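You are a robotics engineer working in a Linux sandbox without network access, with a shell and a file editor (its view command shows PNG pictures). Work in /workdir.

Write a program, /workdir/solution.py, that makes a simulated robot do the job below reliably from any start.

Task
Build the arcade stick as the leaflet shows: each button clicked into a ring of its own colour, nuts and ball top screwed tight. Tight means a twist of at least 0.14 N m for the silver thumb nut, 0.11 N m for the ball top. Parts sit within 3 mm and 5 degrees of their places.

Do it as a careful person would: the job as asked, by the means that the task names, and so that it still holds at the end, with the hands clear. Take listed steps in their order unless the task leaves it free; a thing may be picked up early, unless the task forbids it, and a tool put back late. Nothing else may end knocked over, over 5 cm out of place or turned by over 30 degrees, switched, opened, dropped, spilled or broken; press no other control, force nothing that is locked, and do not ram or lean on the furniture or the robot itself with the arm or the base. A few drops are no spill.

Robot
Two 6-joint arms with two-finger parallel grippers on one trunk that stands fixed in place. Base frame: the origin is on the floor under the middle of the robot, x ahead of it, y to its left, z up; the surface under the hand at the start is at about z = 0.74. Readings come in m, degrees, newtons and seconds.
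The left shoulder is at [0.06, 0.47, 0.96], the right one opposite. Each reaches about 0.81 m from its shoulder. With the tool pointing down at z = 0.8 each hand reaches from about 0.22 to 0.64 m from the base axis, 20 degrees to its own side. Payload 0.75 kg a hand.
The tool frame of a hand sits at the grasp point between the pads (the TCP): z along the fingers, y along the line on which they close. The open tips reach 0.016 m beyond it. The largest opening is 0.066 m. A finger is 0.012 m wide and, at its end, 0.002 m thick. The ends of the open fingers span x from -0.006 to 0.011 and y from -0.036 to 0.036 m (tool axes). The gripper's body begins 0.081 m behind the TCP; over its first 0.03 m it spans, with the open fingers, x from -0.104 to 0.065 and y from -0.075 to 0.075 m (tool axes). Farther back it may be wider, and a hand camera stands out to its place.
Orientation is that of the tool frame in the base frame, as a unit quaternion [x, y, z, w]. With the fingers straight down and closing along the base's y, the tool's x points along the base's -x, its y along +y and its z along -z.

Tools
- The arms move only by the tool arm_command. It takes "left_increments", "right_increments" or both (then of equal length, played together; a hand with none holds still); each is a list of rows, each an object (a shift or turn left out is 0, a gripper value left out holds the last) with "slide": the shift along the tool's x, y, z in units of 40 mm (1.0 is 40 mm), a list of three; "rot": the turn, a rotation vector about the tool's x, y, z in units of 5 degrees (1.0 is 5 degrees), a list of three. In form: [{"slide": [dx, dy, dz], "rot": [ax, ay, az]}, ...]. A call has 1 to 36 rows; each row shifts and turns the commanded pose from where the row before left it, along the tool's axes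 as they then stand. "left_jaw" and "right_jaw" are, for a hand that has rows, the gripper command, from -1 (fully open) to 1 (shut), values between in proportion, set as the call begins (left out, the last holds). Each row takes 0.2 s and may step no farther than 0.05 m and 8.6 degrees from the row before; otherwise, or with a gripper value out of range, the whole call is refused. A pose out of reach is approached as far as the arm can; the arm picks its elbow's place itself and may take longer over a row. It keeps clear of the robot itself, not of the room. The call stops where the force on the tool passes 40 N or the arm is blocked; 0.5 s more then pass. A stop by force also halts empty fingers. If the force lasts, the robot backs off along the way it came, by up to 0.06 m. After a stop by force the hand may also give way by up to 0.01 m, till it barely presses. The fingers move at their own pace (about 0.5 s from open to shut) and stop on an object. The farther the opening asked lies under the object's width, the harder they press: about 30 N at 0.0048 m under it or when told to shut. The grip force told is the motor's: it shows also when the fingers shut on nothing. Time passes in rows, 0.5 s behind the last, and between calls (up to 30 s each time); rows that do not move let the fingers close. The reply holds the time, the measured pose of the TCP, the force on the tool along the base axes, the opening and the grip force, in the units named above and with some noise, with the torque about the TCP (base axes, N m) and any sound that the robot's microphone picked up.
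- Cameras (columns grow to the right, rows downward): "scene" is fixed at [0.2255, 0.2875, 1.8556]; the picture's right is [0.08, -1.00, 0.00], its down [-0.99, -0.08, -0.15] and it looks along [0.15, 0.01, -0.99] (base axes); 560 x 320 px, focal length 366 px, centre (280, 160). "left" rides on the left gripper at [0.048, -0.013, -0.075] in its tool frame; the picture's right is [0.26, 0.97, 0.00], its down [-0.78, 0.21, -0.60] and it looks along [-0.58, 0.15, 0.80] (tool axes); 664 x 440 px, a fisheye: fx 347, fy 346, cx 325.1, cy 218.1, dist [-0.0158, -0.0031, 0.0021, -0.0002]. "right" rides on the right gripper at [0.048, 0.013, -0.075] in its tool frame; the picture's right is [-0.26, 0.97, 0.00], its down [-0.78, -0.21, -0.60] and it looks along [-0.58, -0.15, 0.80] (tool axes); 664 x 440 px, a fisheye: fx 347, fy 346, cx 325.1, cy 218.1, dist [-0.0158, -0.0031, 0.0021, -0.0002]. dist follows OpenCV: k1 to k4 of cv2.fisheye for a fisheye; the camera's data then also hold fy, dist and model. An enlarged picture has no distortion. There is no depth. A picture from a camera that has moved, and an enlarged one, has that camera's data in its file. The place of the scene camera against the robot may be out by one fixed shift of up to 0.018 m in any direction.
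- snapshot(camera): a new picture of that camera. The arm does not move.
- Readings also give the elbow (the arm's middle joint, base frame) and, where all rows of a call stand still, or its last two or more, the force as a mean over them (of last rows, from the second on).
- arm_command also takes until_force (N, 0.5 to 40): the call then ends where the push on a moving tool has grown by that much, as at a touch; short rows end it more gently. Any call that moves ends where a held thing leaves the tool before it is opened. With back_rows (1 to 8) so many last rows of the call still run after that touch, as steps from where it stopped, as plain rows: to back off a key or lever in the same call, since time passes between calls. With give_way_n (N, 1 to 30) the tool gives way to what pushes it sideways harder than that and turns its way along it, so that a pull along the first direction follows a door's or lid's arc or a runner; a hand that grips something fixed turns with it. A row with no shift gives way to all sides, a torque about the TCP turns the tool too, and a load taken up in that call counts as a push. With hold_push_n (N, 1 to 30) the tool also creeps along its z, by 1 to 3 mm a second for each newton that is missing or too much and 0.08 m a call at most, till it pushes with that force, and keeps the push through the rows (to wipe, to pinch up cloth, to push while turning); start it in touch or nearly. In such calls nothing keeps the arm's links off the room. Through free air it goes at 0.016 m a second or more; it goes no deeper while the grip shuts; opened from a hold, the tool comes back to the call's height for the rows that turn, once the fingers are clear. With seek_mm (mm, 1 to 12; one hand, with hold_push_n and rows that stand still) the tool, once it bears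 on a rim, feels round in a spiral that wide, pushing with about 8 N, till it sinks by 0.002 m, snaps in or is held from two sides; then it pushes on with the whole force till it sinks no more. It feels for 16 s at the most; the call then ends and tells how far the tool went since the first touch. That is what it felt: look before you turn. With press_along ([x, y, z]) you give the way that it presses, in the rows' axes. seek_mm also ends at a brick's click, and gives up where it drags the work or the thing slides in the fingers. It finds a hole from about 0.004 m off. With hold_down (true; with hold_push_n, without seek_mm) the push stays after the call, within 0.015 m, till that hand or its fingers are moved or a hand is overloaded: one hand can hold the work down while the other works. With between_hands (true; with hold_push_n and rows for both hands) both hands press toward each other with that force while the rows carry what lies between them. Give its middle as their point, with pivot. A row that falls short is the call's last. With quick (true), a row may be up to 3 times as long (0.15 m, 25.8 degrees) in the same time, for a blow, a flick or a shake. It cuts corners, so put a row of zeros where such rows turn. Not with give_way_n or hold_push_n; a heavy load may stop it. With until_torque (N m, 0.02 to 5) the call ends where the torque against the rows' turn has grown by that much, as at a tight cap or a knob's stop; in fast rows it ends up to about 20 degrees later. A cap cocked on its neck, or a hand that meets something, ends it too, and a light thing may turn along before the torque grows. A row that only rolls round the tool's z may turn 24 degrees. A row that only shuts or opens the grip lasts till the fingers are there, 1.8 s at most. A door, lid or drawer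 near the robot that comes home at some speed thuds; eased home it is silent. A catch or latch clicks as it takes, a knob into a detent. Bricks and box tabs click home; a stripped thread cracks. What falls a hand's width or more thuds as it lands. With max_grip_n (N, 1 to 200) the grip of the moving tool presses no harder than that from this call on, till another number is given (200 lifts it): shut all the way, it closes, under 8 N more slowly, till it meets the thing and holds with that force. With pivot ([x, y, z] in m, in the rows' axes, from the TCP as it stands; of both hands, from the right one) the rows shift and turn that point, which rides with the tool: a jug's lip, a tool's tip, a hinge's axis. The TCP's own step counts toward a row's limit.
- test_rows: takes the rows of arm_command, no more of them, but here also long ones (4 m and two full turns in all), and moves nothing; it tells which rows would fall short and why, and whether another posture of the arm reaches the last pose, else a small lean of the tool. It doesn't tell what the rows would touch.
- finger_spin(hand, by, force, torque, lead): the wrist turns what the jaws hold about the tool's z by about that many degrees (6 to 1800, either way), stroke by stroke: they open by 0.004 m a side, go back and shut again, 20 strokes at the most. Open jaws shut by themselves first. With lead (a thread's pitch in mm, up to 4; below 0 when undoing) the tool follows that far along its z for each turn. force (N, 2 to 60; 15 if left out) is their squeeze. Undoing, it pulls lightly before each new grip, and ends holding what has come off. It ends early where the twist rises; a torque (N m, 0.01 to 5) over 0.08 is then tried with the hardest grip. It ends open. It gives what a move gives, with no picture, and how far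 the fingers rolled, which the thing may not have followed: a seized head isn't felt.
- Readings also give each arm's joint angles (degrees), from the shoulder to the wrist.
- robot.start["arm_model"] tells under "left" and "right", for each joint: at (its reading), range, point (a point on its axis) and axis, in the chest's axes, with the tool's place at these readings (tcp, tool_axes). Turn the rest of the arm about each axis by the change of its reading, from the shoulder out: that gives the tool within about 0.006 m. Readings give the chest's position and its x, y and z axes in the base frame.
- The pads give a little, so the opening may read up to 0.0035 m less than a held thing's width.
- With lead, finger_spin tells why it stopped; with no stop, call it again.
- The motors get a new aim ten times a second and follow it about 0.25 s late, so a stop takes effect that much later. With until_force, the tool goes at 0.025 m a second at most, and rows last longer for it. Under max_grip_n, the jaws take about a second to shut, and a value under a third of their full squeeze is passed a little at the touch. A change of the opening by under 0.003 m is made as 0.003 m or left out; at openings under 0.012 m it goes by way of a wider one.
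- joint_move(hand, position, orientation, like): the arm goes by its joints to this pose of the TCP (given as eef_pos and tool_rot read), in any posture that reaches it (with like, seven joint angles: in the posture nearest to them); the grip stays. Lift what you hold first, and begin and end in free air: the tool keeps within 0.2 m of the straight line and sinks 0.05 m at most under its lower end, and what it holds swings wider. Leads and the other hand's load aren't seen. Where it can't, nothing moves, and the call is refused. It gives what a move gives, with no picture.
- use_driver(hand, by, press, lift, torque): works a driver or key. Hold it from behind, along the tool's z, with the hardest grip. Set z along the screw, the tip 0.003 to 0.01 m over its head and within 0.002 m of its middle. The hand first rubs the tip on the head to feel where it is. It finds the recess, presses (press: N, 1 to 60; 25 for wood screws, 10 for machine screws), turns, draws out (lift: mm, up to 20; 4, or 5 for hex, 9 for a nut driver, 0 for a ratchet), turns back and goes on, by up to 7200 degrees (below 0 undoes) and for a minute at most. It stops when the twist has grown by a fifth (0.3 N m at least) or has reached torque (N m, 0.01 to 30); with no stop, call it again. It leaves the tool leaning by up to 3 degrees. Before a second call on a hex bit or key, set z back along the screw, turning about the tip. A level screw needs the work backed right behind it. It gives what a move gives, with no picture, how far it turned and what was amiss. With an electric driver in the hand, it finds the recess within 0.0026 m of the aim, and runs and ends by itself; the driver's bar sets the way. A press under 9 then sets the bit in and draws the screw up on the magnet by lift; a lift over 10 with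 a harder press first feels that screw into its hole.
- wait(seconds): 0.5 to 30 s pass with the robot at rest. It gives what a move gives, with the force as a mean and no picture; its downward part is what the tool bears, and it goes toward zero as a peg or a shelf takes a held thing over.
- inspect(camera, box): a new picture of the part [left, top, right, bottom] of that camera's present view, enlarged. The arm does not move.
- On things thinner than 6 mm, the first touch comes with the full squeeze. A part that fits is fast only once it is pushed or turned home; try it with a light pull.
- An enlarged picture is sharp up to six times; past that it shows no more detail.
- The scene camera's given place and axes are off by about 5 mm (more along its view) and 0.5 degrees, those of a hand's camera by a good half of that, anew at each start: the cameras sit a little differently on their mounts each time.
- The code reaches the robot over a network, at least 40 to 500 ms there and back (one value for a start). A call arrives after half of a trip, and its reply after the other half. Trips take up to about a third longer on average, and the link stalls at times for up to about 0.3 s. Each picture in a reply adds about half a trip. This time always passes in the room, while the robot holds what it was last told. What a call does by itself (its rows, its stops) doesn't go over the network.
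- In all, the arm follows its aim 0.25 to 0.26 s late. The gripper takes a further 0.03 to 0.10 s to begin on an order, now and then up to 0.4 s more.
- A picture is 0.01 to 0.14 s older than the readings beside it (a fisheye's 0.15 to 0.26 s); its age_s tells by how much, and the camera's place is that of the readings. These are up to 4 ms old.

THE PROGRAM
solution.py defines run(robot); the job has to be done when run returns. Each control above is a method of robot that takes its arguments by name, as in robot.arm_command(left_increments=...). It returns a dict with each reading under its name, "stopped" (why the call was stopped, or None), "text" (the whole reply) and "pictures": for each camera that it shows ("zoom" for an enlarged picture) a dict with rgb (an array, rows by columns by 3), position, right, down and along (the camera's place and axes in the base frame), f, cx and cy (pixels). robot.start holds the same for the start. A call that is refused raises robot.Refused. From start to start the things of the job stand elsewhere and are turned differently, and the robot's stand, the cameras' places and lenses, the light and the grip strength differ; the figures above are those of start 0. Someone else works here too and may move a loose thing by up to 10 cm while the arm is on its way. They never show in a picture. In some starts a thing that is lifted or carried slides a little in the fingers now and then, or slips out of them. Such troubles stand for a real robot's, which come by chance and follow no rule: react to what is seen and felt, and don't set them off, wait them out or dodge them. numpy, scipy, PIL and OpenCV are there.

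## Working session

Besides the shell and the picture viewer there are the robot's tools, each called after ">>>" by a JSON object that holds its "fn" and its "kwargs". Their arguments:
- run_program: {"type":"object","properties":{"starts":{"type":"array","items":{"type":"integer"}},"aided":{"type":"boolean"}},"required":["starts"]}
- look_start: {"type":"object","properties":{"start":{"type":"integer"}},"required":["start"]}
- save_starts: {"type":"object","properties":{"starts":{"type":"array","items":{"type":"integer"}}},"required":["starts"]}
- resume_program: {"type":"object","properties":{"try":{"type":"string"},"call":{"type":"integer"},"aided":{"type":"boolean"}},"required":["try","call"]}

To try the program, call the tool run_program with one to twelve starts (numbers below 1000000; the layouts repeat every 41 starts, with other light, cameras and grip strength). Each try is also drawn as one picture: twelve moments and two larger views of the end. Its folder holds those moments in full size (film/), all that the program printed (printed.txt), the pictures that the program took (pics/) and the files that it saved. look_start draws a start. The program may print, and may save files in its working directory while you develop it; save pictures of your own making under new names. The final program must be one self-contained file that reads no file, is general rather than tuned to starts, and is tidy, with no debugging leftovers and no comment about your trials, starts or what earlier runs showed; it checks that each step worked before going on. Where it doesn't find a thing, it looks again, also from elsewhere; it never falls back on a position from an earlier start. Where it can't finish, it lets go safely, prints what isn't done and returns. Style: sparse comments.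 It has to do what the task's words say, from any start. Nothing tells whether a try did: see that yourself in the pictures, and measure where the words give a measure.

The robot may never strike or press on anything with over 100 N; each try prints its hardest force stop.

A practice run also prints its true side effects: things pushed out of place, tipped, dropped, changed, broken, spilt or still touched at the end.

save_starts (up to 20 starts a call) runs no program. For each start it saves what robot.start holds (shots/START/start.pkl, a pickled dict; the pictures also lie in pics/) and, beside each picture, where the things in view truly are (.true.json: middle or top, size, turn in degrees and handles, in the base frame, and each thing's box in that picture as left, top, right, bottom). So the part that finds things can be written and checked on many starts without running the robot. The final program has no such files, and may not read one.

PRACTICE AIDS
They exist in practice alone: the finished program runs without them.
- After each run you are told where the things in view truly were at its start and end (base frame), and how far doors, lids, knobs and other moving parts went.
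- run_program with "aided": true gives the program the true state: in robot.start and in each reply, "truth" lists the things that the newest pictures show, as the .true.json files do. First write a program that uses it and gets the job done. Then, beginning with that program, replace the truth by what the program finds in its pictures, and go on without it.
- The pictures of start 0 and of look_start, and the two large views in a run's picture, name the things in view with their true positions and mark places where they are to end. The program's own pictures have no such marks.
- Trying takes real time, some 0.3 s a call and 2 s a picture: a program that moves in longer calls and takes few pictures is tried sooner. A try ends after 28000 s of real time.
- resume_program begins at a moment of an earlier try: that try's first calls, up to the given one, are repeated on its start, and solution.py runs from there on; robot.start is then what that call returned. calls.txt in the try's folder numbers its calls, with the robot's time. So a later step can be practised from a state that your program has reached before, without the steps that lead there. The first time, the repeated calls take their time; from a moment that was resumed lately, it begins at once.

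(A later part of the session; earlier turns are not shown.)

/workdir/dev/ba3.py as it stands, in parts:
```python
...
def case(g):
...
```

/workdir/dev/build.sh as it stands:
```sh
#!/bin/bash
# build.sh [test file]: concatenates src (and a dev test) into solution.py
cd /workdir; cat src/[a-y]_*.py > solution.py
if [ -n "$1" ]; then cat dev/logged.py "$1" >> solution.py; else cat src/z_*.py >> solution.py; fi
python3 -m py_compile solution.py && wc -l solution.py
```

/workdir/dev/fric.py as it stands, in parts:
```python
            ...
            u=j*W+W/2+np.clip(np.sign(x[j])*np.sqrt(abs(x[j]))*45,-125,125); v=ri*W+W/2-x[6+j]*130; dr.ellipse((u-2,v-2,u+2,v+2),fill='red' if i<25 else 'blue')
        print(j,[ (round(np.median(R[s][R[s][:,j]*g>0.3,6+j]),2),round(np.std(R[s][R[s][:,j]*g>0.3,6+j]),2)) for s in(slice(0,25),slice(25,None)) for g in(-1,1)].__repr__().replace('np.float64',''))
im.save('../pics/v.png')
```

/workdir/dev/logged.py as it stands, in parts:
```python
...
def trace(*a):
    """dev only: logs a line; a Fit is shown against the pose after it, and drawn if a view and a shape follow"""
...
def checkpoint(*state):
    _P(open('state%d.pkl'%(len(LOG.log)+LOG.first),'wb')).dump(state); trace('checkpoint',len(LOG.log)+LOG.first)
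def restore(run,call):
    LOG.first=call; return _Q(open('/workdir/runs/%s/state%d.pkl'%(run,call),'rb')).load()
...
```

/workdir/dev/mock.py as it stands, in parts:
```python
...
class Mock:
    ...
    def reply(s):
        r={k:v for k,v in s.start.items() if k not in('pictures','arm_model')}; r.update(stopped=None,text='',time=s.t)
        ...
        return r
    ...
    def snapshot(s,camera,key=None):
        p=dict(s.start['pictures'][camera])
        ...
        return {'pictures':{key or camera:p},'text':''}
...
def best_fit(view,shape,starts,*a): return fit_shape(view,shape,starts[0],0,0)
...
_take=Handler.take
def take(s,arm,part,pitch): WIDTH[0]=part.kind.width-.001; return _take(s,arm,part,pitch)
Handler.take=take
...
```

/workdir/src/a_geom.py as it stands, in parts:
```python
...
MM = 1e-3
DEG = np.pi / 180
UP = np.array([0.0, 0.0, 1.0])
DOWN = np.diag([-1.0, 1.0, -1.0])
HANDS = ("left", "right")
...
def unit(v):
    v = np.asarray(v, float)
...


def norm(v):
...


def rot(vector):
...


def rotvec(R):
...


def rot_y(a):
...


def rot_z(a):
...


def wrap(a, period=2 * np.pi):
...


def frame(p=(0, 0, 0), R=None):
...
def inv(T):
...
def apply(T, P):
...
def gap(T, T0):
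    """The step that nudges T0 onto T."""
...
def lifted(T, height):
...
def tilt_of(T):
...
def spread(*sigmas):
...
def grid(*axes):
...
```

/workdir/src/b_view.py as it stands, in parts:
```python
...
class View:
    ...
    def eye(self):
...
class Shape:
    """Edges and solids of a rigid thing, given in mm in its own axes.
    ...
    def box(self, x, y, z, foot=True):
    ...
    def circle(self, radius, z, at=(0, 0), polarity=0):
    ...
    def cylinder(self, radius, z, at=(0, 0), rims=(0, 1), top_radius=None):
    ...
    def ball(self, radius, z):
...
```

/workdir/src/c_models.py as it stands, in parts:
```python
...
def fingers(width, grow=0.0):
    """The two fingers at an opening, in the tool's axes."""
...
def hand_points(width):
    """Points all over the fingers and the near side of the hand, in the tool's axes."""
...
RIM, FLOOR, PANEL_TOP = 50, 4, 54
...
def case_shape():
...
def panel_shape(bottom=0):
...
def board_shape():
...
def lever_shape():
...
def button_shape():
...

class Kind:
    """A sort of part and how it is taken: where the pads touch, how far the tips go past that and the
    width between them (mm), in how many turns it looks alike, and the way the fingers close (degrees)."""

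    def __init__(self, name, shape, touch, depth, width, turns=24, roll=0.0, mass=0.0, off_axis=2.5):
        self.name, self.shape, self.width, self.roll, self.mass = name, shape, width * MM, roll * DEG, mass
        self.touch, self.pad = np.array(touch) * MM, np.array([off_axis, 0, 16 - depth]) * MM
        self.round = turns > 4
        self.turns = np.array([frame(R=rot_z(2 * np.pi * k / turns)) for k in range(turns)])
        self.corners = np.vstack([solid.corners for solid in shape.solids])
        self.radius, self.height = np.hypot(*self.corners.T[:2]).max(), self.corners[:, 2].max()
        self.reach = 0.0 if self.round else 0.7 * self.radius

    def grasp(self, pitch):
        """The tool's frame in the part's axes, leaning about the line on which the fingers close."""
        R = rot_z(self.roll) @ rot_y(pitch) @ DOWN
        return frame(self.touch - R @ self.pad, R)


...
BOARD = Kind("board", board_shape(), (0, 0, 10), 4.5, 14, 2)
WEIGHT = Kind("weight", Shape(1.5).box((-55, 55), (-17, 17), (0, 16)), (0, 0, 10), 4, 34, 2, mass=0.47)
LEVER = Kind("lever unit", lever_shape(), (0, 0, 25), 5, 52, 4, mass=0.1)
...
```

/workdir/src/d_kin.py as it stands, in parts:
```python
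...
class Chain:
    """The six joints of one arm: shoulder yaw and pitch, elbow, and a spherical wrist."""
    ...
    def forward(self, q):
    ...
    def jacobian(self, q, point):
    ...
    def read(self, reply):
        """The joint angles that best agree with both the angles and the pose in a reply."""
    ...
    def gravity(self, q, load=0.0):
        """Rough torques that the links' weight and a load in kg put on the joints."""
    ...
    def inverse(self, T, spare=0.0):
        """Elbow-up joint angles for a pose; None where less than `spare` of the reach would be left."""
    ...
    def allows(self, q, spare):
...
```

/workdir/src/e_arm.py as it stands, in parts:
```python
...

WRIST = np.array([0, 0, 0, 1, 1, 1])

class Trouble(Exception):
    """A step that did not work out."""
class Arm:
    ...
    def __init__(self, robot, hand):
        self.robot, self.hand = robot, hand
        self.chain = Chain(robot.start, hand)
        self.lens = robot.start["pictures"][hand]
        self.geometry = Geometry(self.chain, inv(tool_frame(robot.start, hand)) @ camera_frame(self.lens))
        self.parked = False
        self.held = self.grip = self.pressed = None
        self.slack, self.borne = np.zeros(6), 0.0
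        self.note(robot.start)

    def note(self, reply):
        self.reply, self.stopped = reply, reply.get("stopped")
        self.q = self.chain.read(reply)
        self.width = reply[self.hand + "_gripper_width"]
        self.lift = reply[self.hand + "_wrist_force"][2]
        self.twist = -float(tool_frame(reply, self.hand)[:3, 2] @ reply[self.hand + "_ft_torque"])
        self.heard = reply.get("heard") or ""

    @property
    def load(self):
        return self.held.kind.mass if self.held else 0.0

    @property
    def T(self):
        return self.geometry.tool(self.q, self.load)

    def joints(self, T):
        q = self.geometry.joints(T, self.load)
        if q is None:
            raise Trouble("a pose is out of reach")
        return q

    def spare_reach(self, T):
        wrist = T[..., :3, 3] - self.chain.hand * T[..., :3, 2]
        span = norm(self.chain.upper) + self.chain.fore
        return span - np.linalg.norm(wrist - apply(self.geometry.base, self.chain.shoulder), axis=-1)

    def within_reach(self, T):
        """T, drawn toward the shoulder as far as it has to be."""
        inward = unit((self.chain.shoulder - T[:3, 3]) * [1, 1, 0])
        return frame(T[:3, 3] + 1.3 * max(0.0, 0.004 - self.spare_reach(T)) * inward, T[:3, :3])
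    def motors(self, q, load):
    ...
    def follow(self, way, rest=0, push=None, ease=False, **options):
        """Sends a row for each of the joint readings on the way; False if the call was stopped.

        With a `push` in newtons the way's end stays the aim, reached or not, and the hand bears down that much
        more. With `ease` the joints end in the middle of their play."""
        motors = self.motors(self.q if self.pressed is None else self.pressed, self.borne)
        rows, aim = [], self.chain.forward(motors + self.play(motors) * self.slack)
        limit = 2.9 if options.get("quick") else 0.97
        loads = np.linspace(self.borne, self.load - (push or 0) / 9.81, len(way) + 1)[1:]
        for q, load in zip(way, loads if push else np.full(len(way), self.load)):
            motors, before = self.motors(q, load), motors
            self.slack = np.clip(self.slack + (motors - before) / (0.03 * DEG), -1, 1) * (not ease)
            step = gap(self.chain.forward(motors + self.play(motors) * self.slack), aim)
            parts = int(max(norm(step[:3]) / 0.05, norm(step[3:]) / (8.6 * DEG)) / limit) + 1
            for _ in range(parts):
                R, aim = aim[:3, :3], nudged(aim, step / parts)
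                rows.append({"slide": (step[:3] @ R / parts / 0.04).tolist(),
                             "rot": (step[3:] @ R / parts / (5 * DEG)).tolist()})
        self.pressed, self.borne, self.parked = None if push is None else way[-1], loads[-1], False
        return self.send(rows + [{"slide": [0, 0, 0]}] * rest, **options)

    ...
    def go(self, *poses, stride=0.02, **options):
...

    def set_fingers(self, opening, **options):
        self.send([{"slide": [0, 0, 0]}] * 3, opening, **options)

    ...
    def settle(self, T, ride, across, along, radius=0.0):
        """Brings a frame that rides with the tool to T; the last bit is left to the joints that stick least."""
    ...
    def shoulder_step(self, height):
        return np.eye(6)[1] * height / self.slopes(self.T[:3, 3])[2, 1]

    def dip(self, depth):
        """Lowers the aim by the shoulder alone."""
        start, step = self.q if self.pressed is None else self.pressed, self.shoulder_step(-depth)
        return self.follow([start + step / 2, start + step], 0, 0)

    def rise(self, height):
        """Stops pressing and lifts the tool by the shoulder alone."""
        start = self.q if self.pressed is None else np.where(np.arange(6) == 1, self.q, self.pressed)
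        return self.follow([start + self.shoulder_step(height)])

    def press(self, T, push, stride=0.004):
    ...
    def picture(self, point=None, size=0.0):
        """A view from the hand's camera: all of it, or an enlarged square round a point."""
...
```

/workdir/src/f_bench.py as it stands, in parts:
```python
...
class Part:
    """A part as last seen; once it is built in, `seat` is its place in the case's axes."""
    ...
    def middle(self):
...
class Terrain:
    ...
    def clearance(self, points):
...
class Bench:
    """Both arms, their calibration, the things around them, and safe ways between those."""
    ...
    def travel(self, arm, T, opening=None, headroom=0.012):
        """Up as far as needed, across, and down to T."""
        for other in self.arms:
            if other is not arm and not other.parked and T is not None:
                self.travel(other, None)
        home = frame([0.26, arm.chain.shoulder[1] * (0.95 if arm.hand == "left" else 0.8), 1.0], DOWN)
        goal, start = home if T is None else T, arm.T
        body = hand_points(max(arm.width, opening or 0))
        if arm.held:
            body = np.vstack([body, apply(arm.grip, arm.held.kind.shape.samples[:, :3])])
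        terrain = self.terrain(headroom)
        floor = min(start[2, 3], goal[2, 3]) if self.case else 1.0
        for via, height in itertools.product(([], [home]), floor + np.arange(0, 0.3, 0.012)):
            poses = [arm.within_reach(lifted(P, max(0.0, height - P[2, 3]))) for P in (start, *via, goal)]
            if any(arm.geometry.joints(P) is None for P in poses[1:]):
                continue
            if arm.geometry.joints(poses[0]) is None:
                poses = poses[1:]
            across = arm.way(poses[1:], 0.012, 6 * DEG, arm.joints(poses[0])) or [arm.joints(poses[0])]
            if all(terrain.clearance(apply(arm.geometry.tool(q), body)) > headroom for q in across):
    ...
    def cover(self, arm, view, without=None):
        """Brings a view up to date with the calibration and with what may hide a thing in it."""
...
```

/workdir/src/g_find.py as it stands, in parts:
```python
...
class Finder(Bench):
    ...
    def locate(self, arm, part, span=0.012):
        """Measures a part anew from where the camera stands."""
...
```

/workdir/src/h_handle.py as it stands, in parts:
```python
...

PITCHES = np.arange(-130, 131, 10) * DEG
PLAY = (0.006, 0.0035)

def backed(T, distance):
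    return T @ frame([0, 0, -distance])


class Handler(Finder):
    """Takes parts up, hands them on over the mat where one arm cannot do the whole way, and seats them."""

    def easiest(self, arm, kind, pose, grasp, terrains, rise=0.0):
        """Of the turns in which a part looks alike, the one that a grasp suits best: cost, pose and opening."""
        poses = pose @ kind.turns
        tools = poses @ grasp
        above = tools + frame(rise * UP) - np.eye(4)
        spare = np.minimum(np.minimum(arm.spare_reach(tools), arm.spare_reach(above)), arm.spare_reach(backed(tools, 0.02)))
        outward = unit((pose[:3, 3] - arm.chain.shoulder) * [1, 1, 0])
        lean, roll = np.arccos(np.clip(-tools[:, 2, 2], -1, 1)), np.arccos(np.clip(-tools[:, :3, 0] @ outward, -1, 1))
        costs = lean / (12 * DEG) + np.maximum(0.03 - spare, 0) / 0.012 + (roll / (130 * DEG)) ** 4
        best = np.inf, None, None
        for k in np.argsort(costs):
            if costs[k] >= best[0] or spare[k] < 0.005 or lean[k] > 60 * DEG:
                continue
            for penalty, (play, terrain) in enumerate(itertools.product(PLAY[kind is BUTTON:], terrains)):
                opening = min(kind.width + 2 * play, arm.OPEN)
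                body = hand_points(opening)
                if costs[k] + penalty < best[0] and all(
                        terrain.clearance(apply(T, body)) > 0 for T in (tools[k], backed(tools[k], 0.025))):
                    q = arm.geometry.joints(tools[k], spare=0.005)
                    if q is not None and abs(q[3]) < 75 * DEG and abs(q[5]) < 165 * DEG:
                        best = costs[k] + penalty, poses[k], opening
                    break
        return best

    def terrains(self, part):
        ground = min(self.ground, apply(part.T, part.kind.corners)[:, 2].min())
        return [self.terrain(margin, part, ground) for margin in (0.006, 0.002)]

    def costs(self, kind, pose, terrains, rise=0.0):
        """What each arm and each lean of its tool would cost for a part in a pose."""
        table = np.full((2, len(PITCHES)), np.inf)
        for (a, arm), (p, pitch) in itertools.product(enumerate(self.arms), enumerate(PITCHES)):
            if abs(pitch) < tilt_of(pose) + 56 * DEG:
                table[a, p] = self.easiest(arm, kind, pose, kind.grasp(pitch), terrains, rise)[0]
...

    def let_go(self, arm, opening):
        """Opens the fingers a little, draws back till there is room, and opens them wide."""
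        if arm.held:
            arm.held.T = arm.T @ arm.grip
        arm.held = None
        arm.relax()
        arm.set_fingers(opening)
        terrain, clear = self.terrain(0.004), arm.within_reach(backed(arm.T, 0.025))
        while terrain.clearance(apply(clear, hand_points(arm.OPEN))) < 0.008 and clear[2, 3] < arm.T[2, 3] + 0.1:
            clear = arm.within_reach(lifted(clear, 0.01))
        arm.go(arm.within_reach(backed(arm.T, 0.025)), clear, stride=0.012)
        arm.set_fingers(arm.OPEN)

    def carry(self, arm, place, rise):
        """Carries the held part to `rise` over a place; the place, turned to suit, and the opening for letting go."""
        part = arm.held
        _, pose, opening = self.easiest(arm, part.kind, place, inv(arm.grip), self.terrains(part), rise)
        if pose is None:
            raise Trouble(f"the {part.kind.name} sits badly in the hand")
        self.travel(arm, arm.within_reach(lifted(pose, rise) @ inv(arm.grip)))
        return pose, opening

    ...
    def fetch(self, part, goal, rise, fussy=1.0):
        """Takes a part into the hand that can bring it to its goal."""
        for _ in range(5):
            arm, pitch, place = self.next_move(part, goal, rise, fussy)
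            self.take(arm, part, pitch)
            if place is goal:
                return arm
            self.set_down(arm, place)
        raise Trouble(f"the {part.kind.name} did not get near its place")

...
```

```bash
cd /workdir
N=50 dev/py <<'E'
import json
for n in range(20):
    st=pickle.load(open(f'/workdir/shots/{n}/start.pkl','rb'))
    tr=json.load(open(glob.glob(f'/workdir/shots/{n}/pics/*scene.true.json')[0])); tr=tr if isinstance(tr,list) else tr[list(tr)[0]] if False else tr
    if n==0: print(type(tr), list(tr)[:5] if isinstance(tr,dict) else tr[0])
    tr=tr if isinstance(tr,list) else tr['things']
    get=lambda name:next(t for t in tr if name in t['name'])
    PC=np.array(get('panel')['centre'])+[.035,-.3,0]; PC[2]=.75
    C=[Chain(st,h) for h in HANDS]
    def best(kind,T):
        o=[]
        for c in C:
            for p in np.arange(-50,51,10):
                for t in kind.turns:
                    q=c.inverse(T@t@kind.grasp(p*DEG),.006)
                    if q is not None and c.allows(q,.005) and abs(q[3])<75*DEG: o.append((round(c.gravity(q,kind.mass)[1],1),c.name[0],int(abs(p))))
        return min(o) if o else None
    s=f'{n:2d} case {PC[:2].round(2)}'
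    for name,kind in(('weight',WEIGHT),('board',BOARD),('lever',LEVER)):
        w=get(name); p=np.array(w['centre']); T=frame(p-kind.height/2*UP,rot_z(w['yaw']*DEG)); d=p-C[0].shoulder
        s+=f" |{name[0]} {(p-PC)[:2].round(2)} r{norm(d[:2]):.2f} a{abs(wrap(w['yaw']*DEG-np.arctan2(d[1],d[0]),np.pi))/DEG:2.0f} {best(kind,T)}"
        if kind is WEIGHT: s+=f" seat {best(kind,frame(PC+[-.033,-.04,.06],rot_z(90*DEG)))}"
    print(s.replace('np.float64','').replace("'",''))
E
```

```text
<class 'dict'> ['time_s', 'things']
 0 case [0.44 0.33] |w [ 0.12 -0.03] r0.53 a80 ((11.6), l, 20) seat ((7.8), l, 30) |b [0.16 0.15] r0.54 a27 ((8.3), l, 30) |l [0.12 0.38] r0.56 a69 ((8.7), l, 40)
 1 case [0.44 0.33] |w [ 0.15 -0.11] r0.59 a82 ((12.8), l, 20) seat ((7.8), l, 30) |b [0.17 0.07] r0.56 a 6 ((8.4), l, 30) |l [0.11 0.37] r0.54 a52 ((8.7), l, 40)
 2 case [0.44 0.28] |w [0.17 0.03] r0.57 a46 ((11.4), l, 50) seat ((8.1), l, 40) |b [0.19 0.2 ] r0.57 a60 ((9.2), l, 50) |l [0.13 0.33] r0.53 a26 ((8.5), l, 30)
Traceback (most recent call last):
  File "/workdir/dev/_tmp.py", line 21, in <module>
    w=get(name); p=np.array(w['centre']); T=frame(p-kind.height/2*UP,rot_z(w['yaw']*DEG)); d=p-C[0].shoulder
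  File "/workdir/dev/_tmp.py", line 8, in <lambda>
    get=lambda name:next(t for t in tr if name in t['name'])
                    ~~~~^^^^^^^^^^^^^^^^^^^^^^^^^^^^^^^^^^^^
StopIteration
```

```bash
cd /workdir; N=50 dev/py <<'E'
import json
for n in range(20):
    st=pickle.load(open(f'/workdir/shots/{n}/start.pkl','rb'))
    tr=sum((json.load(open(f))['things'] for f in glob.glob(f'/workdir/shots/{n}/pics/*.true.json')),[])
    get=lambda name:next((t for t in tr if name in t['name']),None)
    if not get('panel'): print(n,'no panel'); continue
    PC=np.array(get('panel')['centre'])+[.035,-.3,0]; PC[2]=.75
    C=[Chain(st,h) for h in HANDS]
    def best(kind,T):
        o=[]
        for c in C:
            for p in np.arange(-50,51,10):
                for t in kind.turns:
                    q=c.inverse(T@t@kind.grasp(p*DEG),.006)
                    if q is not None and c.allows(q,.005) and abs(q[3])<75*DEG: o.append('%4.1f%s%d'%(c.gravity(q,kind.mass)[1],c.name[0],abs(p)))
        return min(o) if o else None
    s=f'{n:2d} case {PC[:2].round(2)}'
    for name,kind in(('weight',WEIGHT),('board',BOARD),('lever',LEVER)):
        w=get(name)
        if w is None: s+=' | -'; continue
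        p=np.array(w['centre']); T=frame(p-kind.height/2*UP,rot_z(w['yaw']*DEG)); d=p-C[0].shoulder
        s+=f" |{name[0]} {(p-PC)[:2].round(2)} r{norm(d[:2]):.2f} a{abs(wrap(w['yaw']*DEG-np.arctan2(d[1],d[0]),np.pi))/DEG:2.0f} {best(kind,T)}"
        if kind is WEIGHT: s+=f" seat {best(kind,frame(PC+[-.033,-.04,.06],rot_z(90*DEG)))}"
    print(s)
E
```

```text
 0 case [0.44 0.33] |w [ 0.12 -0.03] r0.53 a80 11.6l20 seat  7.8l30 |b [0.16 0.15] r0.54 a27  8.3l30 |l [0.12 0.38] r0.56 a69  8.7l40
 1 case [0.44 0.33] |w [ 0.15 -0.11] r0.59 a82 12.8l20 seat  7.8l30 |b [0.17 0.07] r0.56 a 6  8.4l30 |l [0.11 0.37] r0.54 a52  8.7l40
 2 case [0.44 0.28] |w [0.17 0.03] r0.57 a46 11.4l50 seat  8.1l40 |b [0.19 0.2 ] r0.57 a60  9.2l50 |l [0.13 0.33] r0.53 a26  8.5l30
 3 case [0.44 0.08] |w [0.16 0.04] r0.65 a22 12.7l40 seat 10.7l40 | - |l [0.14 0.43] r0.52 a62  8.4l30
 4 case [0.44 0.08] |w [0.16 0.06] r0.63 a77 None seat 10.7l40 |b [0.15 0.2 ] r0.56 a71  9.5l30 |l [0.12 0.4 ] r0.50 a29  8.0l30
 5 case [0.44 0.28] |w [0.15 0.08] r0.54 a16 10.6l30 seat  8.1l40 |b [0.32 0.25] r0.70 a75 None |l [0.11 0.25] r0.49 a58  7.9l30
 6 case [0.44 0.18] |w [ 0.16 -0.08] r0.66 a30 12.7l50 seat  9.3l40 |b [0.19 0.26] r0.57 a81  9.9l10 |l [0.1  0.41] r0.50 a83  7.8l30
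 7 case [0.39 0.23] |w [0.17 0.01] r0.55 a84 12.0l0 seat  7.7l40 |b [0.17 0.18] r0.50 a39  7.8l30 |l [0.09 0.34] r0.44 a51  7.0l30
 8 case [0.39 0.13] |w [ 0.15 -0.04] r0.62 a77 None seat  9.1l40 |b [0.17 0.26] r0.51 a26  7.7l30 |l [0.1  0.33] r0.43 a89  6.6l30
 9 case [0.44 0.18] |w [ 0.15 -0.05] r0.63 a53 12.8l50 seat  9.3l40 |b [0.08 0.2 ] r0.47 a 2  6.9l30 |l [0.12 0.35] r0.50 a60  8.1l30
10 case [0.44 0.28] |w [0.16 0.03] r0.57 a81 12.3l30 seat  8.1l40 |b [0.16 0.18] r0.54 a39  8.2l40 |l [0.12 0.4 ] r0.55 a70  8.8l30
11 case [0.44 0.13] |w [0.15 0.08] r0.60 a52 12.1l50 seat 10.0l40 |b [0.17 0.32] r0.55 a72  9.4l20 |l [0.12 0.42] r0.50 a78  7.9l30
12 case [0.44 0.08] |w [0.15 0.03] r0.64 a18 12.5l40 seat 10.7l40 |b [0.15 0.16] r0.58 a53  9.1l50 |l [0.14 0.41] r0.52 a31  8.4l30
13 case [0.44 0.08] |w [0.14 0.05] r0.62 a49 12.4l50 seat 10.7l40 |b [0.2  0.21] r0.61 a75 None |l [0.11 0.34] r0.50 a34  8.0l30
14 case [0.44 0.08] |w [0.15 0.11] r0.60 a90 None seat 10.7l40 |b [0.21 0.28] r0.60 a24  9.0l40 |l [0.11 0.3 ] r0.50 a28  7.9l30
15 case [0.44 0.28] |w [ 0.16 -0.04] r0.59 a22 11.4l40 seat  8.1l40 |b [0.1 0.2] r0.48 a30  7.2l30 |l [0.12 0.43] r0.55 a 7  8.8l30
16 case [0.44 0.28] |w [ 0.13 -0.02] r0.55 a56 11.2l50 seat  8.1l40 |b [0.17 0.11] r0.56 a78  9.6l10 |l [0.12 0.38] r0.53 a75  8.5l30
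17 case [0.44 0.28] |w [ 0.16 -0.04] r0.59 a85 12.9l10 seat  8.1l40 |b [0.15 0.14] r0.53 a37  8.0l40 |l [0.11 0.24] r0.50 a16  7.8l30
18 case [0.49 0.28] |w [ 0.12 -0.03] r0.59 a62 12.2l50 seat  9.2l40 |b [0.18 0.19] r0.61 a69 10.2l30 |l [0.09 0.28] r0.53 a 1  8.4l30
19 case [0.44 0.23] |w [ 0.16 -0.04] r0.61 a65 12.7l50 seat  8.7l40 |b [0.09 0.19] r0.48 a18  7.1l30 |l [0.1  0.31] r0.48 a85  7.5l30
```

```bash
cd /workdir; cat > dev/t_j2.py <<'E'
def test(robot):
    now=robot.start
    robot.start=pickle.load(open('/workdir/runs/015_start1/start.pkl','rb'))
    b=Bench(robot); a,R=b.arms; a.note(now); trace((a.chain.limits/DEG).round().tolist())
    a.held=Part(WEIGHT,np.eye(4)); a.grip=inv(WEIGHT.grasp(0))
    def show(tag):
        J=a.chain.jacobian(a.q,a.chain.forward(a.q)[:3,3]); te=J.T@np.r_[a.reply[a.hand+'_wrist_force'],a.reply[a.hand+'_ft_torque']]
        trace(tag,(a.q/DEG)[[1,2,4]].round(1).tolist(),'g %.1f ext %.1f %.1f z %.4f'%(a.chain.gravity(a.q,.47)[1],te[1],te[2],a.T[2,3]),a.stopped)
    def step(d,n=5):
        q=a.q; a.follow([q+np.array(d)*DEG*(i+1)/n for i in range(n)],1); show(d)
    show('start')
    step([0,0,-15,0,15,0]); j2=a.q[1]
    step([25,0,0,0,0,0],8) if False else None
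    step([0,-1.5,0,0,0,0])
    for k in range(7):
        step([0,0,.7*(k>1),0,4.5,0],3)
        if a.q[1]<j2-1*DEG: break
    for k in range(3): step([0,-3,2,0,0,0],3)
    robot.snapshot(camera='left')
E
dev/build.sh dev/t_j2.py
```

```text
1468 solution.py
```

>>> {"fn": "resume_program", "kwargs": {"try": "015_start1", "call": 75}}

```text
start 1: the program ran to its end; ended at 137 s after 13 calls; force stops 0; side effects: as weight is still touched; picture: runs/018_start1/film.png
truly, at the start (base frame, m): steel weight middle [0.589, 0.216, 0.756], turned -124.0 degrees; encoder board middle [0.612, 0.398, 0.755], turned -1.0 degrees; lever unit middle [0.551, 0.694, 0.794], turned 77.0 degrees; button panel middle [0.405, 0.628, 0.772], turned -90.0 degrees; dust washer middle [0.57, 0.128, 0.761], turned 90.0 degrees; shaft sleeve middle [0.563, 0.057, 0.762], turned 54.0 degrees; silver thumb nut middle [0.327, 0.172, 0.755], turned -27.0 degrees; silver thumb nut middle [0.518, 0.084, 0.755], turned -25.0 degrees; silver thumb nut middle [0.581, -0.092, 0.755], turned 155.0 degrees; silver thumb nut middle [0.525, -0.007, 0.755], turned -79.0 degrees; red arcade button middle [0.436, 0.081, 0.763], turned 102.0 degrees; red arcade button middle [0.338, -0.05, 0.763], turned -18.0 degrees; yellow arcade button middle [0.356, -0.143, 0.756], turned -11.0 degrees; yellow arcade button middle [0.465, 0.024, 0.763], turned 84.0 degrees; green arcade button middle [0.59, 0.014, 0.763], turned -5.0 degrees; green arcade button middle [0.276, 0.068, 0.756], turned -93.0 degrees
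truly, at the end (base frame, m): steel weight middle [0.481, 0.268, 0.914], turned -122.0 degrees; encoder board middle [0.474, 0.289, 0.765], turned -91.0 degrees; lever unit middle [0.551, 0.694, 0.794], turned 77.0 degrees; button panel middle [0.405, 0.628, 0.772], turned -90.0 degrees; dust washer middle [0.57, 0.128, 0.761], turned 90.0 degrees; shaft sleeve middle [0.563, 0.057, 0.762], turned 54.0 degrees; silver thumb nut middle [0.327, 0.172, 0.755], turned -27.0 degrees; silver thumb nut middle [0.518, 0.084, 0.755], turned -25.0 degrees; silver thumb nut middle [0.581, -0.092, 0.755], turned 155.0 degrees; silver thumb nut middle [0.525, -0.007, 0.755], turned -79.0 degrees; red arcade button middle [0.436, 0.081, 0.763], turned 102.0 degrees; red arcade button middle [0.338, -0.05, 0.763], turned -18.0 degrees; yellow arcade button middle [0.356, -0.143, 0.756], turned -11.0 degrees; yellow arcade button middle [0.465, 0.024, 0.763], turned 84.0 degrees; green arcade button middle [0.59, 0.014, 0.763], turned -5.0 degrees; green arcade button middle [0.276, 0.068, 0.756], turned -93.0 degrees
real 18 s, sim 136 s
```

```bash
cd /workdir; cut -c1-150 runs/018*/log.txt | grep -v "stops so far" | head -40
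```

```text
   0    0s [[-175.0, 175.0], [-104.0, 70.0], [2.0, 178.0], [-175.0, 175.0], [-105.0, 126.0], [-175.0, 175.0]]
   0    0s start [64.7, 38.1, 77.8] g 13.0 ext -1.6 -1.4 z 0.7678 None
   1  119s [0, 0, -15, 0, 15, 0] [65.2, 26.2, 91.3] g 13.1 ext 3.4 1.1 z 0.8256 None
   2  120s [0, -1.5, 0, 0, 0, 0] [65.1, 23.1, 92.6] g 13.1 ext 2.4 -0.2 z 0.8415 None
   3  122s [0, 0, 0.0, 0, 4.5, 0] [64.8, 24.7, 96.3] g 12.9 ext 2.4 -0.3 z 0.8373 None
   4  124s [0, 0, 0.0, 0, 4.5, 0] [64.9, 23.5, 101.5] g 12.8 ext 3.1 1.4 z 0.8448 None
   5  125s [0, 0, 0.7, 0, 4.5, 0] [64.7, 26.6, 104.7] g 12.6 ext 2.8 1.0 z 0.8359 None
   6  127s [0, 0, 0.7, 0, 4.5, 0] [64.7, 26.3, 110.1] g 12.5 ext 2.9 1.6 z 0.8430 None
   7  128s [0, 0, 0.7, 0, 4.5, 0] [64.7, 26.1, 115.0] g 12.3 ext 1.6 0.6 z 0.8507 None
   8  130s [0, 0, 0.7, 0, 4.5, 0] [64.5, 27.7, 118.4] g 12.2 ext 1.8 -0.1 z 0.8522 None
   9  132s [0, 0, 0.7, 0, 4.5, 0] [64.5, 28.2, 123.1] g 12.1 ext 1.4 -0.2 z 0.8593 None
  10  133s [0, -3, 2, 0, 0, 0] [61.1, 29.0, 123.9] g 12.0 ext 1.7 -0.3 z 0.8867 None
  11  135s [0, -3, 2, 0, 0, 0] [58.0, 31.0, 124.0] g 11.9 ext 1.8 -0.5 z 0.9064 None
  12  136s [0, -3, 2, 0, 0, 0] [54.7, 33.5, 123.8] g 11.7 ext 1.7 -0.4 z 0.9251 None
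```

```bash
cd /workdir
python3 - <<'E'
import re
p='/workdir/src/c_models.py'; s=open(p).read()
i=s.index('class Kind:')
s=s[:i]+'''class Grasp:
    """The tool's frame T in a part's axes, from where the pads touch, how far the tips go past that and the width
    between them (mm), the way the fingers close, and the tool's pitch about that line and slant to it (degrees)."""

    def __init__(self, touch, depth, width, pitch, slant=0, heading=0.0, off_axis=2.5):
        self.width, self.pad = width * MM, np.array([off_axis, 0, 16 - depth]) * MM
        self.touch = np.array(touch) * MM + UP * self.width * abs(np.sin(slant * DEG)) / 4
        R = rot_z(heading * DEG) @ rot([slant * DEG, 0, 0]) @ rot_y(pitch * DEG) @ DOWN
        self.T, self.slanted = frame(self.touch - R @ self.pad, R), slant != 0


def grasps(touch, depth, width, pitches=range(-50, 51, 10), slants=(0,), **options):
    return [Grasp(touch, depth, width, pitch, slant, **options) for pitch in pitches for slant in slants]


class Kind:
    """A sort of part: its grasps, makeshift ones that only serve to move it, and in how many turns it looks alike."""

    def __init__(self, name, shape, proper, makeshift=(), turns=24, mass=0.0):
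        self.name, self.shape, self.grasps, self.makeshift, self.mass = name, shape, proper, list(makeshift), mass
        self.round = turns > 4
        self.turns = np.array([frame(R=rot_z(2 * np.pi * k / turns)) for k in range(turns)])
        self.corners = np.vstack([solid.corners for solid in shape.solids])
        self.radius, self.height = np.hypot(*self.corners.T[:2]).max(), self.corners[:, 2].max()
        self.reach = 0.0 if self.round else 0.7 * self.radius


CASE, LID = case_shape(), panel_shape(RIM)
ASLANT, ALL_ROUND = (-30, -15, 0, 15, 30), range(-135, 136, 15)
PANEL = Kind("panel", panel_shape(), grasps((-1, -3, 2), 8, 22, heading=-40.1), turns=1, mass=0.2)
BOARD = Kind("board", board_shape(), grasps((0, 0, 10), 4.5, 14),
             grasps((0, 0, 10), 4.5, 14, ASLANT, (-32, -24, -16, -8, 8, 16, 24, 32)), turns=2)
WEIGHT = Kind("weight", Shape(1.5).box((-55, 55), (-17, 17), (0, 16)), grasps((0, 0, 10), 4, 34),
              grasps((0, 0, 10), 4, 34, ASLANT, (-19, -13, -7, 7, 13, 19)), turns=2, mass=0.47)
LEVER = Kind("lever unit", lever_shape(), grasps((0, 0, 25), 5, 52),
             grasps((0, 0, 25), 5, 52, ASLANT, (-8, 8)), turns=4, mass=0.1)
NUT = Kind("nut", Shape(0.6).cylinder(7.6, (0, 4), rims=(0,)).cylinder(10.6, (4, 14)).circle(3.8, 14, polarity=-1),
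           grasps((0, 0, 9), 5, 21.2, range(-30, 31, 5), off_axis=0), grasps((0, 0, 9), 4, 21.2, ALL_ROUND))
BUTTON = Kind("button", button_shape(), grasps((0, 0, 27), 2.7, 24.2, range(-20, 21, 10), off_axis=3.3),
              grasps((0, 0, 22), 5, 33, ALL_ROUND))
WASHER = Kind("washer", Shape(0.8).cylinder(20, (0, 3)).circle(5.4, 3), grasps((0, 0, 1.5), 3, 40))
SLEEVE = Kind("sleeve", Shape(0.5).cylinder(7.4, (0, 29)).circle(5.6, 29), grasps((0, 0, 19), 5, 14.8),
              grasps((0, 0, 14.5), 3.5, 14.8, ALL_ROUND))
BALL = Kind("ball top", Shape(0.8).ball(17.5, 16), grasps((0, 0, 16), 8, 35, range(-30, 31, 5), off_axis=0),
            grasps((0, 0, 16), 6, 35, ALL_ROUND))
'''
open(p,'w').write(s)

p='/workdir/src/e_arm.py'; s=open(p).read()
s=s.replace("self.held = self.grip = self.pressed = None","self.held = self.grasp = self.grip = self.pressed = None")
s=s.replace("self.slack, self.borne = np.zeros(6), 0.0\n        self.note","self.slack, self.borne, self.heard = np.zeros(6), 0.0, \"\"\n        self.note")
s=s.replace('self.heard = reply.get("heard") or ""','self.heard += reply.get("heard") or ""')
s=s.replace('''    def joints(self, T):
''','''    @property
    def aim(self):
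        return self.q if self.pressed is None else self.pressed

    def strain(self, q, load):
        """By how many N m the shoulder's load is above what it lifts with ease."""
        return self.chain.gravity(q, load)[1] - 11.0

    def body(self, opening=0.0):
        """Points on the hand and on what it holds, in the tool's axes."""
        points = hand_points(max(self.width, opening))
        return np.vstack([points, apply(self.grip, self.held.kind.shape.samples[:, :3])]) if self.held else points

    def joints(self, T):
''')
s=s.replace("motors = self.motors(self.q if self.pressed is None else self.pressed, self.borne)","motors = self.motors(self.aim, self.borne)")
s=s.replace("start, step = self.q if self.pressed is None else self.pressed, self.shoulder_step(-depth)\n        return self.follow([start + step / 2, start + step], 0, 0)",
 "return self.glide(self.aim + self.shoulder_step(-depth), 2, push=0)")
s=s.replace('''        start = self.q if self.pressed is None else np.where(np.arange(6) == 1, self.q, self.pressed)
        return self.follow([start + self.shoulder_step(height)])
''','''        return self.follow([np.where(SHOULDER, self.q, self.aim) + self.shoulder_step(height)])

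    def turn(self, angle, **options):
        """Rolls the hand by its last joint alone, clockwise as seen from the wrist."""
        goal = self.aim + ROLL * self.chain.side * angle
        return self.glide(goal, int(abs(angle) / (22 * DEG)) + 1, quick=True, **options)
''')
s=s.replace('''    def set_fingers(''','''    def glide(self, q, rows, **options):
        return self.follow(list(np.linspace(self.aim, q, rows + 1)[1:]), **options)

    def set_fingers(''')
s=s.replace("WRIST = np.array([0, 0, 0, 1, 1, 1])","_, SHOULDER, ELBOW, _, BEND, ROLL = np.eye(6)\nWRIST = np.array([0, 0, 0, 1, 1, 1])")
s=s.replace("return np.eye(6)[1] * height","return SHOULDER * height")
open(p,'w').write(s)

p='/workdir/src/f_bench.py'; s=open(p).read()
s=s.replace('''        body = hand_points(max(arm.width, opening or 0))
        if arm.held:
            body = np.vstack([body, apply(arm.grip, arm.held.kind.shape.samples[:, :3])])
        terrain = self.terrain(headroom)
''','''        body, terrain = arm.body(opening or 0), self.terrain(headroom)
''')
open(p,'w').write(s)

p='/workdir/src/h_handle.py'; s=open(p).read()
a=s.index('PITCHES ='); b=s.index('    def let_go(')
s=s[:a]+'''def backed(T, distance):
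    return T @ frame([0, 0, -distance])


class Handler(Finder):
    """Takes parts up, hands them on over the mat where one arm cannot do the whole way, and seats them."""

    def easiest(self, arm, kind, pose, tool, width, terrains, rise=0.0):
        """Of the turns in which a part looks alike, the one that suits a tool's frame best: cost, pose and opening."""
        poses = pose @ kind.turns
        tools = poses @ tool
        above = tools + frame(rise * UP) - np.eye(4)
        spare = np.min([arm.spare_reach(T) for T in (tools, above, backed(tools, 0.02))], 0)
        outward = unit((pose[:3, 3] - arm.chain.shoulder) * [1, 1, 0])
        lean, roll = np.arccos(np.clip([-tools[:, 2, 2], -tools[:, :3, 0] @ outward], -1, 1))
        costs = lean / (12 * DEG) + np.maximum(0.03 - spare, 0) / 0.012 + (roll / (130 * DEG)) ** 4
        costs[(spare < 0.005) | (lean > 60 * DEG)] = np.inf
        plays = (0.0035,) if width == BUTTON.grasps[0].width else (0.006, 0.0035)
        best = np.inf, None, None
        for k in np.argsort(costs):
            for penalty, (play, terrain) in enumerate(itertools.product(plays, terrains)):
                if costs[k] + penalty >= best[0]:
                    break
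                opening = min(width + 2 * play, arm.OPEN)
                body = hand_points(opening)
                if all(terrain.clearance(apply(T, body)) > 0 for T in (tools[k], backed(tools[k], 0.025))):
                    q = arm.geometry.joints(tools[k], spare=0.005)
                    if q is not None and abs(q[3]) < 75 * DEG and abs(q[5]) < 165 * DEG:
                        cost = costs[k] + penalty + (4 if rise else 1) * max(arm.strain(q, kind.mass), 0)
                        best = min(best, (cost, poses[k], opening), key=lambda option: option[0])
                    break
        return best

    def terrains(self, part):
        ground = min(self.ground, apply(part.T, part.kind.corners)[:, 2].min())
        return [self.terrain(margin, part, ground) for margin in (0.006, 0.002)]

    def costs(self, kind, choices, pose, terrains, rise=0.0):
        """What each choice of an arm and a grasp would cost for a part in a pose."""
        return np.array([self.easiest(arm, kind, pose, grasp.T, grasp.width, terrains, rise)[0] + grasp.slanted
                         if not rise or grasp in kind.grasps else np.inf for arm, grasp in choices])

    def resting_places(self, part):
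        """Free spots on the mat, for the part standing and, if it has fallen over, also lying."""
        terrain = self.terrain(part.kind.radius + 0.02, part)
        spots = apply(self.case.T, grid(np.arange(-0.15, 0.16, 0.05), np.arange(-0.38, 0.39, 0.04), [0]))
        spots = [p - 0.002 * UP for p in spots if terrain.clearance(p[None]) > 0 and p[0] > 0.24]
        spots.sort(key=lambda p: norm(p[:2] - [0.3, 0]))
        turns = (0,) if part.kind.round else np.arange(0, 180, 45) * DEG
        places = [frame(p, rot_z(turn)) for p in spots[:60 // len(turns)] for turn in turns]
        if part.kind.round and tilt_of(part.T) > 100 * DEG:
            for arm in self.arms:
                p = min(spots, key=lambda p: abs(norm((p - arm.chain.shoulder)[:2]) - 0.38) + 0.3 * norm(p - part.middle))
                for turn in np.arange(0, 360, 45) * DEG:
                    R = rot_z(turn) @ rot_y(90 * DEG)
                    places.append(frame(p + part.kind.radius * UP - R[:, 2] * part.kind.height / 2, R))
        return places

    def next_move(self, part, goal, rise, fussy):
        """The arm, its grasp and the place for the first move on the easiest route to the goal."""
        kind, terrains, relay = part.kind, self.terrains(part), 3.0
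        for offered in (kind.grasps, kind.grasps + kind.makeshift):
            choices = list(itertools.product(self.arms, offered))
            start = self.costs(kind, choices, part.T, terrains)
            if start.min() < (3 if kind.round else 8) and tilt_of(part.T) < 25 * DEG:
                break
        end = fussy * self.costs(kind, choices, goal, terrains, rise)
        if tilt_of(part.T) < 100 * DEG:
            useful = np.isfinite(start) | np.isfinite(end)
            choices, start, end = list(itertools.compress(choices, useful)), start[useful], end[useful]
        places, tables, rest = [goal], [end], np.zeros(1)
        if len(choices) and not (start + end).min() < start.min() + end.min() + relay:
            places += self.resting_places(part)
            tables = np.array([end] + [self.costs(kind, choices, place, terrains) for place in places[1:]])
            moves = (tables[:, None] + tables[None]).min(-1) + relay
            rest = np.r_[0, np.full(len(places) - 1, np.inf)]
            for _ in range(3):
                rest = np.minimum(rest, (moves + rest).min(1))
        total = start + np.array(tables) + rest[:, None]
        if not np.isfinite(total).any():
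            raise Trouble(f"the {kind.name} cannot be brought to its place")
        place, choice = np.unravel_index(total.argmin(), total.shape)
        trace('route', kind.name, choices[choice][0].hand, (rotvec(choices[choice][1].T[:3, :3] @ DOWN) / DEG).round(), places[place][:3, 3], 'relay' * bool(place), total.min())
        return *choices[choice], places[place]

    def take(self, arm, part, grasp):
        kind = part.kind
        for attempt in range(3):
            _, pose, opening = self.easiest(arm, kind, part.T, grasp.T, grasp.width, self.terrains(part))
            if pose is None:
                raise Trouble(f"no grasp for the {kind.name}")
            tool = pose @ grasp.T
            top = apply(part.T, kind.corners)[:, 2].max() if kind is not LEVER else part.middle[2]
            hover = arm.within_reach(backed(tool, (top + 0.034 - tool[2, 3]) / -tool[2, 2]))
            miss = gap(hover, arm.T)
            if attempt and norm(miss[:3]) < 0.012 and norm(miss[3:]) < 20 * DEG:
                break
            self.travel(arm, hover, arm.OPEN)
            self.locate(arm, part)
        arm.go(hover, opening=opening)
        pads = frame(grasp.pad)
        arm.settle(backed(tool, 0.008) @ pads, pads, 0.0015, 0.003)
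        arm.settle(tool @ pads, pads, 0.001, 0.0015)
        trace('grasp', gap(arm.T, tool), 'opening', opening)
        arm.set_fingers(0.0)
        trace('width', arm.width)
        if not -0.005 < arm.width - grasp.width < 0.002 + 0.003 * grasp.slanted:
            self.let_go(arm, opening)
            raise Trouble(f"the fingers missed the {kind.name}")
        arm.held, arm.grasp, arm.grip = part, grasp, inv(arm.T) @ pose
        arm.grip[1, 3] -= apply(arm.grip, grasp.touch)[1]
        self.hoist(arm)
        self.check_grip(arm, arm.picture())

    def hoist(self, arm):
        """Lifts the held part clear. Where the shoulder stalls under it, the elbow lifts and the wrist curls it in."""
        if arm.strain(arm.q, arm.load) < 0.3:
            arm.rise(0.009)
            return arm.go(arm.within_reach(lifted(arm.T, 0.012)), stride=0.008)
        terrain, body, stalled = self.terrain(0.008), arm.body(), False
        arm.glide(arm.q + (BEND - ELBOW) * min(arm.q[2] - 20 * DEG, 15 * DEG) - SHOULDER * DEG, 6, push=0)
        for _ in range(12):
            q = arm.q
            if arm.strain(q, arm.load) < 0 or arm.stopped:
                return
            room = min(terrain.clearance(apply(arm.T, body)), 0.012)
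            steps = [(ELBOW - BEND) * flex + BEND * curl for flex in np.arange(-4, 13, 2) * DEG
                     for curl in np.array([0, 5, 10][:1 + 2 * stalled]) * DEG]
            steps = [step for step in steps if (q + step)[4] < 122 * DEG and (q + step)[2] > 18 * DEG
                     and terrain.clearance(apply(arm.geometry.tool(q + step, arm.load), body)) >= room]
            step = min(steps, key=lambda step: arm.strain(q + step, arm.load), default=0)
            arm.glide(np.where(SHOULDER, q - 3.5 * DEG, arm.aim + step), 4, push=0)
            stalled = arm.q[1] > q[1] - 1.5 * DEG
            trace('hoist', (arm.q / DEG)[[1, 2, 4]].round(1), arm.strain(arm.q, arm.load), arm.T[2, 3])

    def check_grip(self, arm, view):
        """Measures how the part sits between the fingers."""
        part, R = arm.held, block_diag(arm.T[:3, :3], arm.T[:3, :3])
        if arm.width < arm.grasp.width - 0.006:
            raise Trouble(f"the {part.kind.name} slipped out")
        del self.cover(arm, view, part).blockers[1:]
        doubt = R @ spread(0.002, 0.0005, 0.002, 1.5 * DEG, 4 * DEG, 1.5 * DEG) @ R.T
        fit = best_fit(view, part.kind.shape, [arm.T @ arm.grip], doubt, 0.003, 0.55)
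        trace('grip', part.kind.name, '', fit, arm.T @ arm.grip, view, part.kind.shape)
        if fit.score > 0.35 and not arm.grasp.slanted:
            arm.grip = inv(arm.T) @ fit.T

'''+s[b:]
s=s.replace("self.easiest(arm, part.kind, place, inv(arm.grip), self.terrains(part), rise)","self.easiest(arm, part.kind, place, inv(arm.grip), arm.grasp.width, self.terrains(part), rise)")
s=s.replace('''            arm, pitch, place = self.next_move(part, goal, rise, fussy)
            self.take(arm, part, pitch)''','''            arm, grasp, place = self.next_move(part, goal, rise, fussy)
            self.take(arm, part, grasp)''')
open(p,'w').write(s)
E
sed -i 's/def take(s,arm,part,pitch): WIDTH\[0\]=part.kind.width-.001; return _take(s,arm,part,pitch)/def take(s,arm,part,g): WIDTH[0]=g.width-.001; return _take(s,arm,part,g)/' dev/mock.py; cat /tmp/dbg.py | head -20
```

```text
import sys
src=open('/workdir/dev/mock.py').read().replace("os.chdir('/tmp'); run(m)","")
exec(src)
_nm=Handler.next_move
def nm(s,part,goal,rise,fussy=1.0):
    try: return _nm(s,part,goal,rise,fussy)
    except Trouble:
        t=s.terrains(part); np.set_printoptions(precision=2,suppress=True,linewidth=200)
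        sys.stdout=sys.__stdout__
        print(part.kind.name,part.T[:3,3],goal[:3,3])
        for nm_,P,r in (('start',part.T,0),('end',goal,rise)):
            print(nm_,s.costs(part.kind,P,t,r).reshape(2,-1)[:,8:19])
            for k in (0,1):
                tool=P@part.kind.turns[k]@part.kind.grasp(0)
                for play in PLAY:
                    body=apply(tool,hand_points(part.kind.width+2*play))
                    print(k,play,[round(x.clearance(body)*1e3,1) for x in t],[a.spare_reach(tool).round(3) for a in s.arms])
        os._exit(0)
Handler.next_move=nm
os.chdir('/tmp'); run(m)
```

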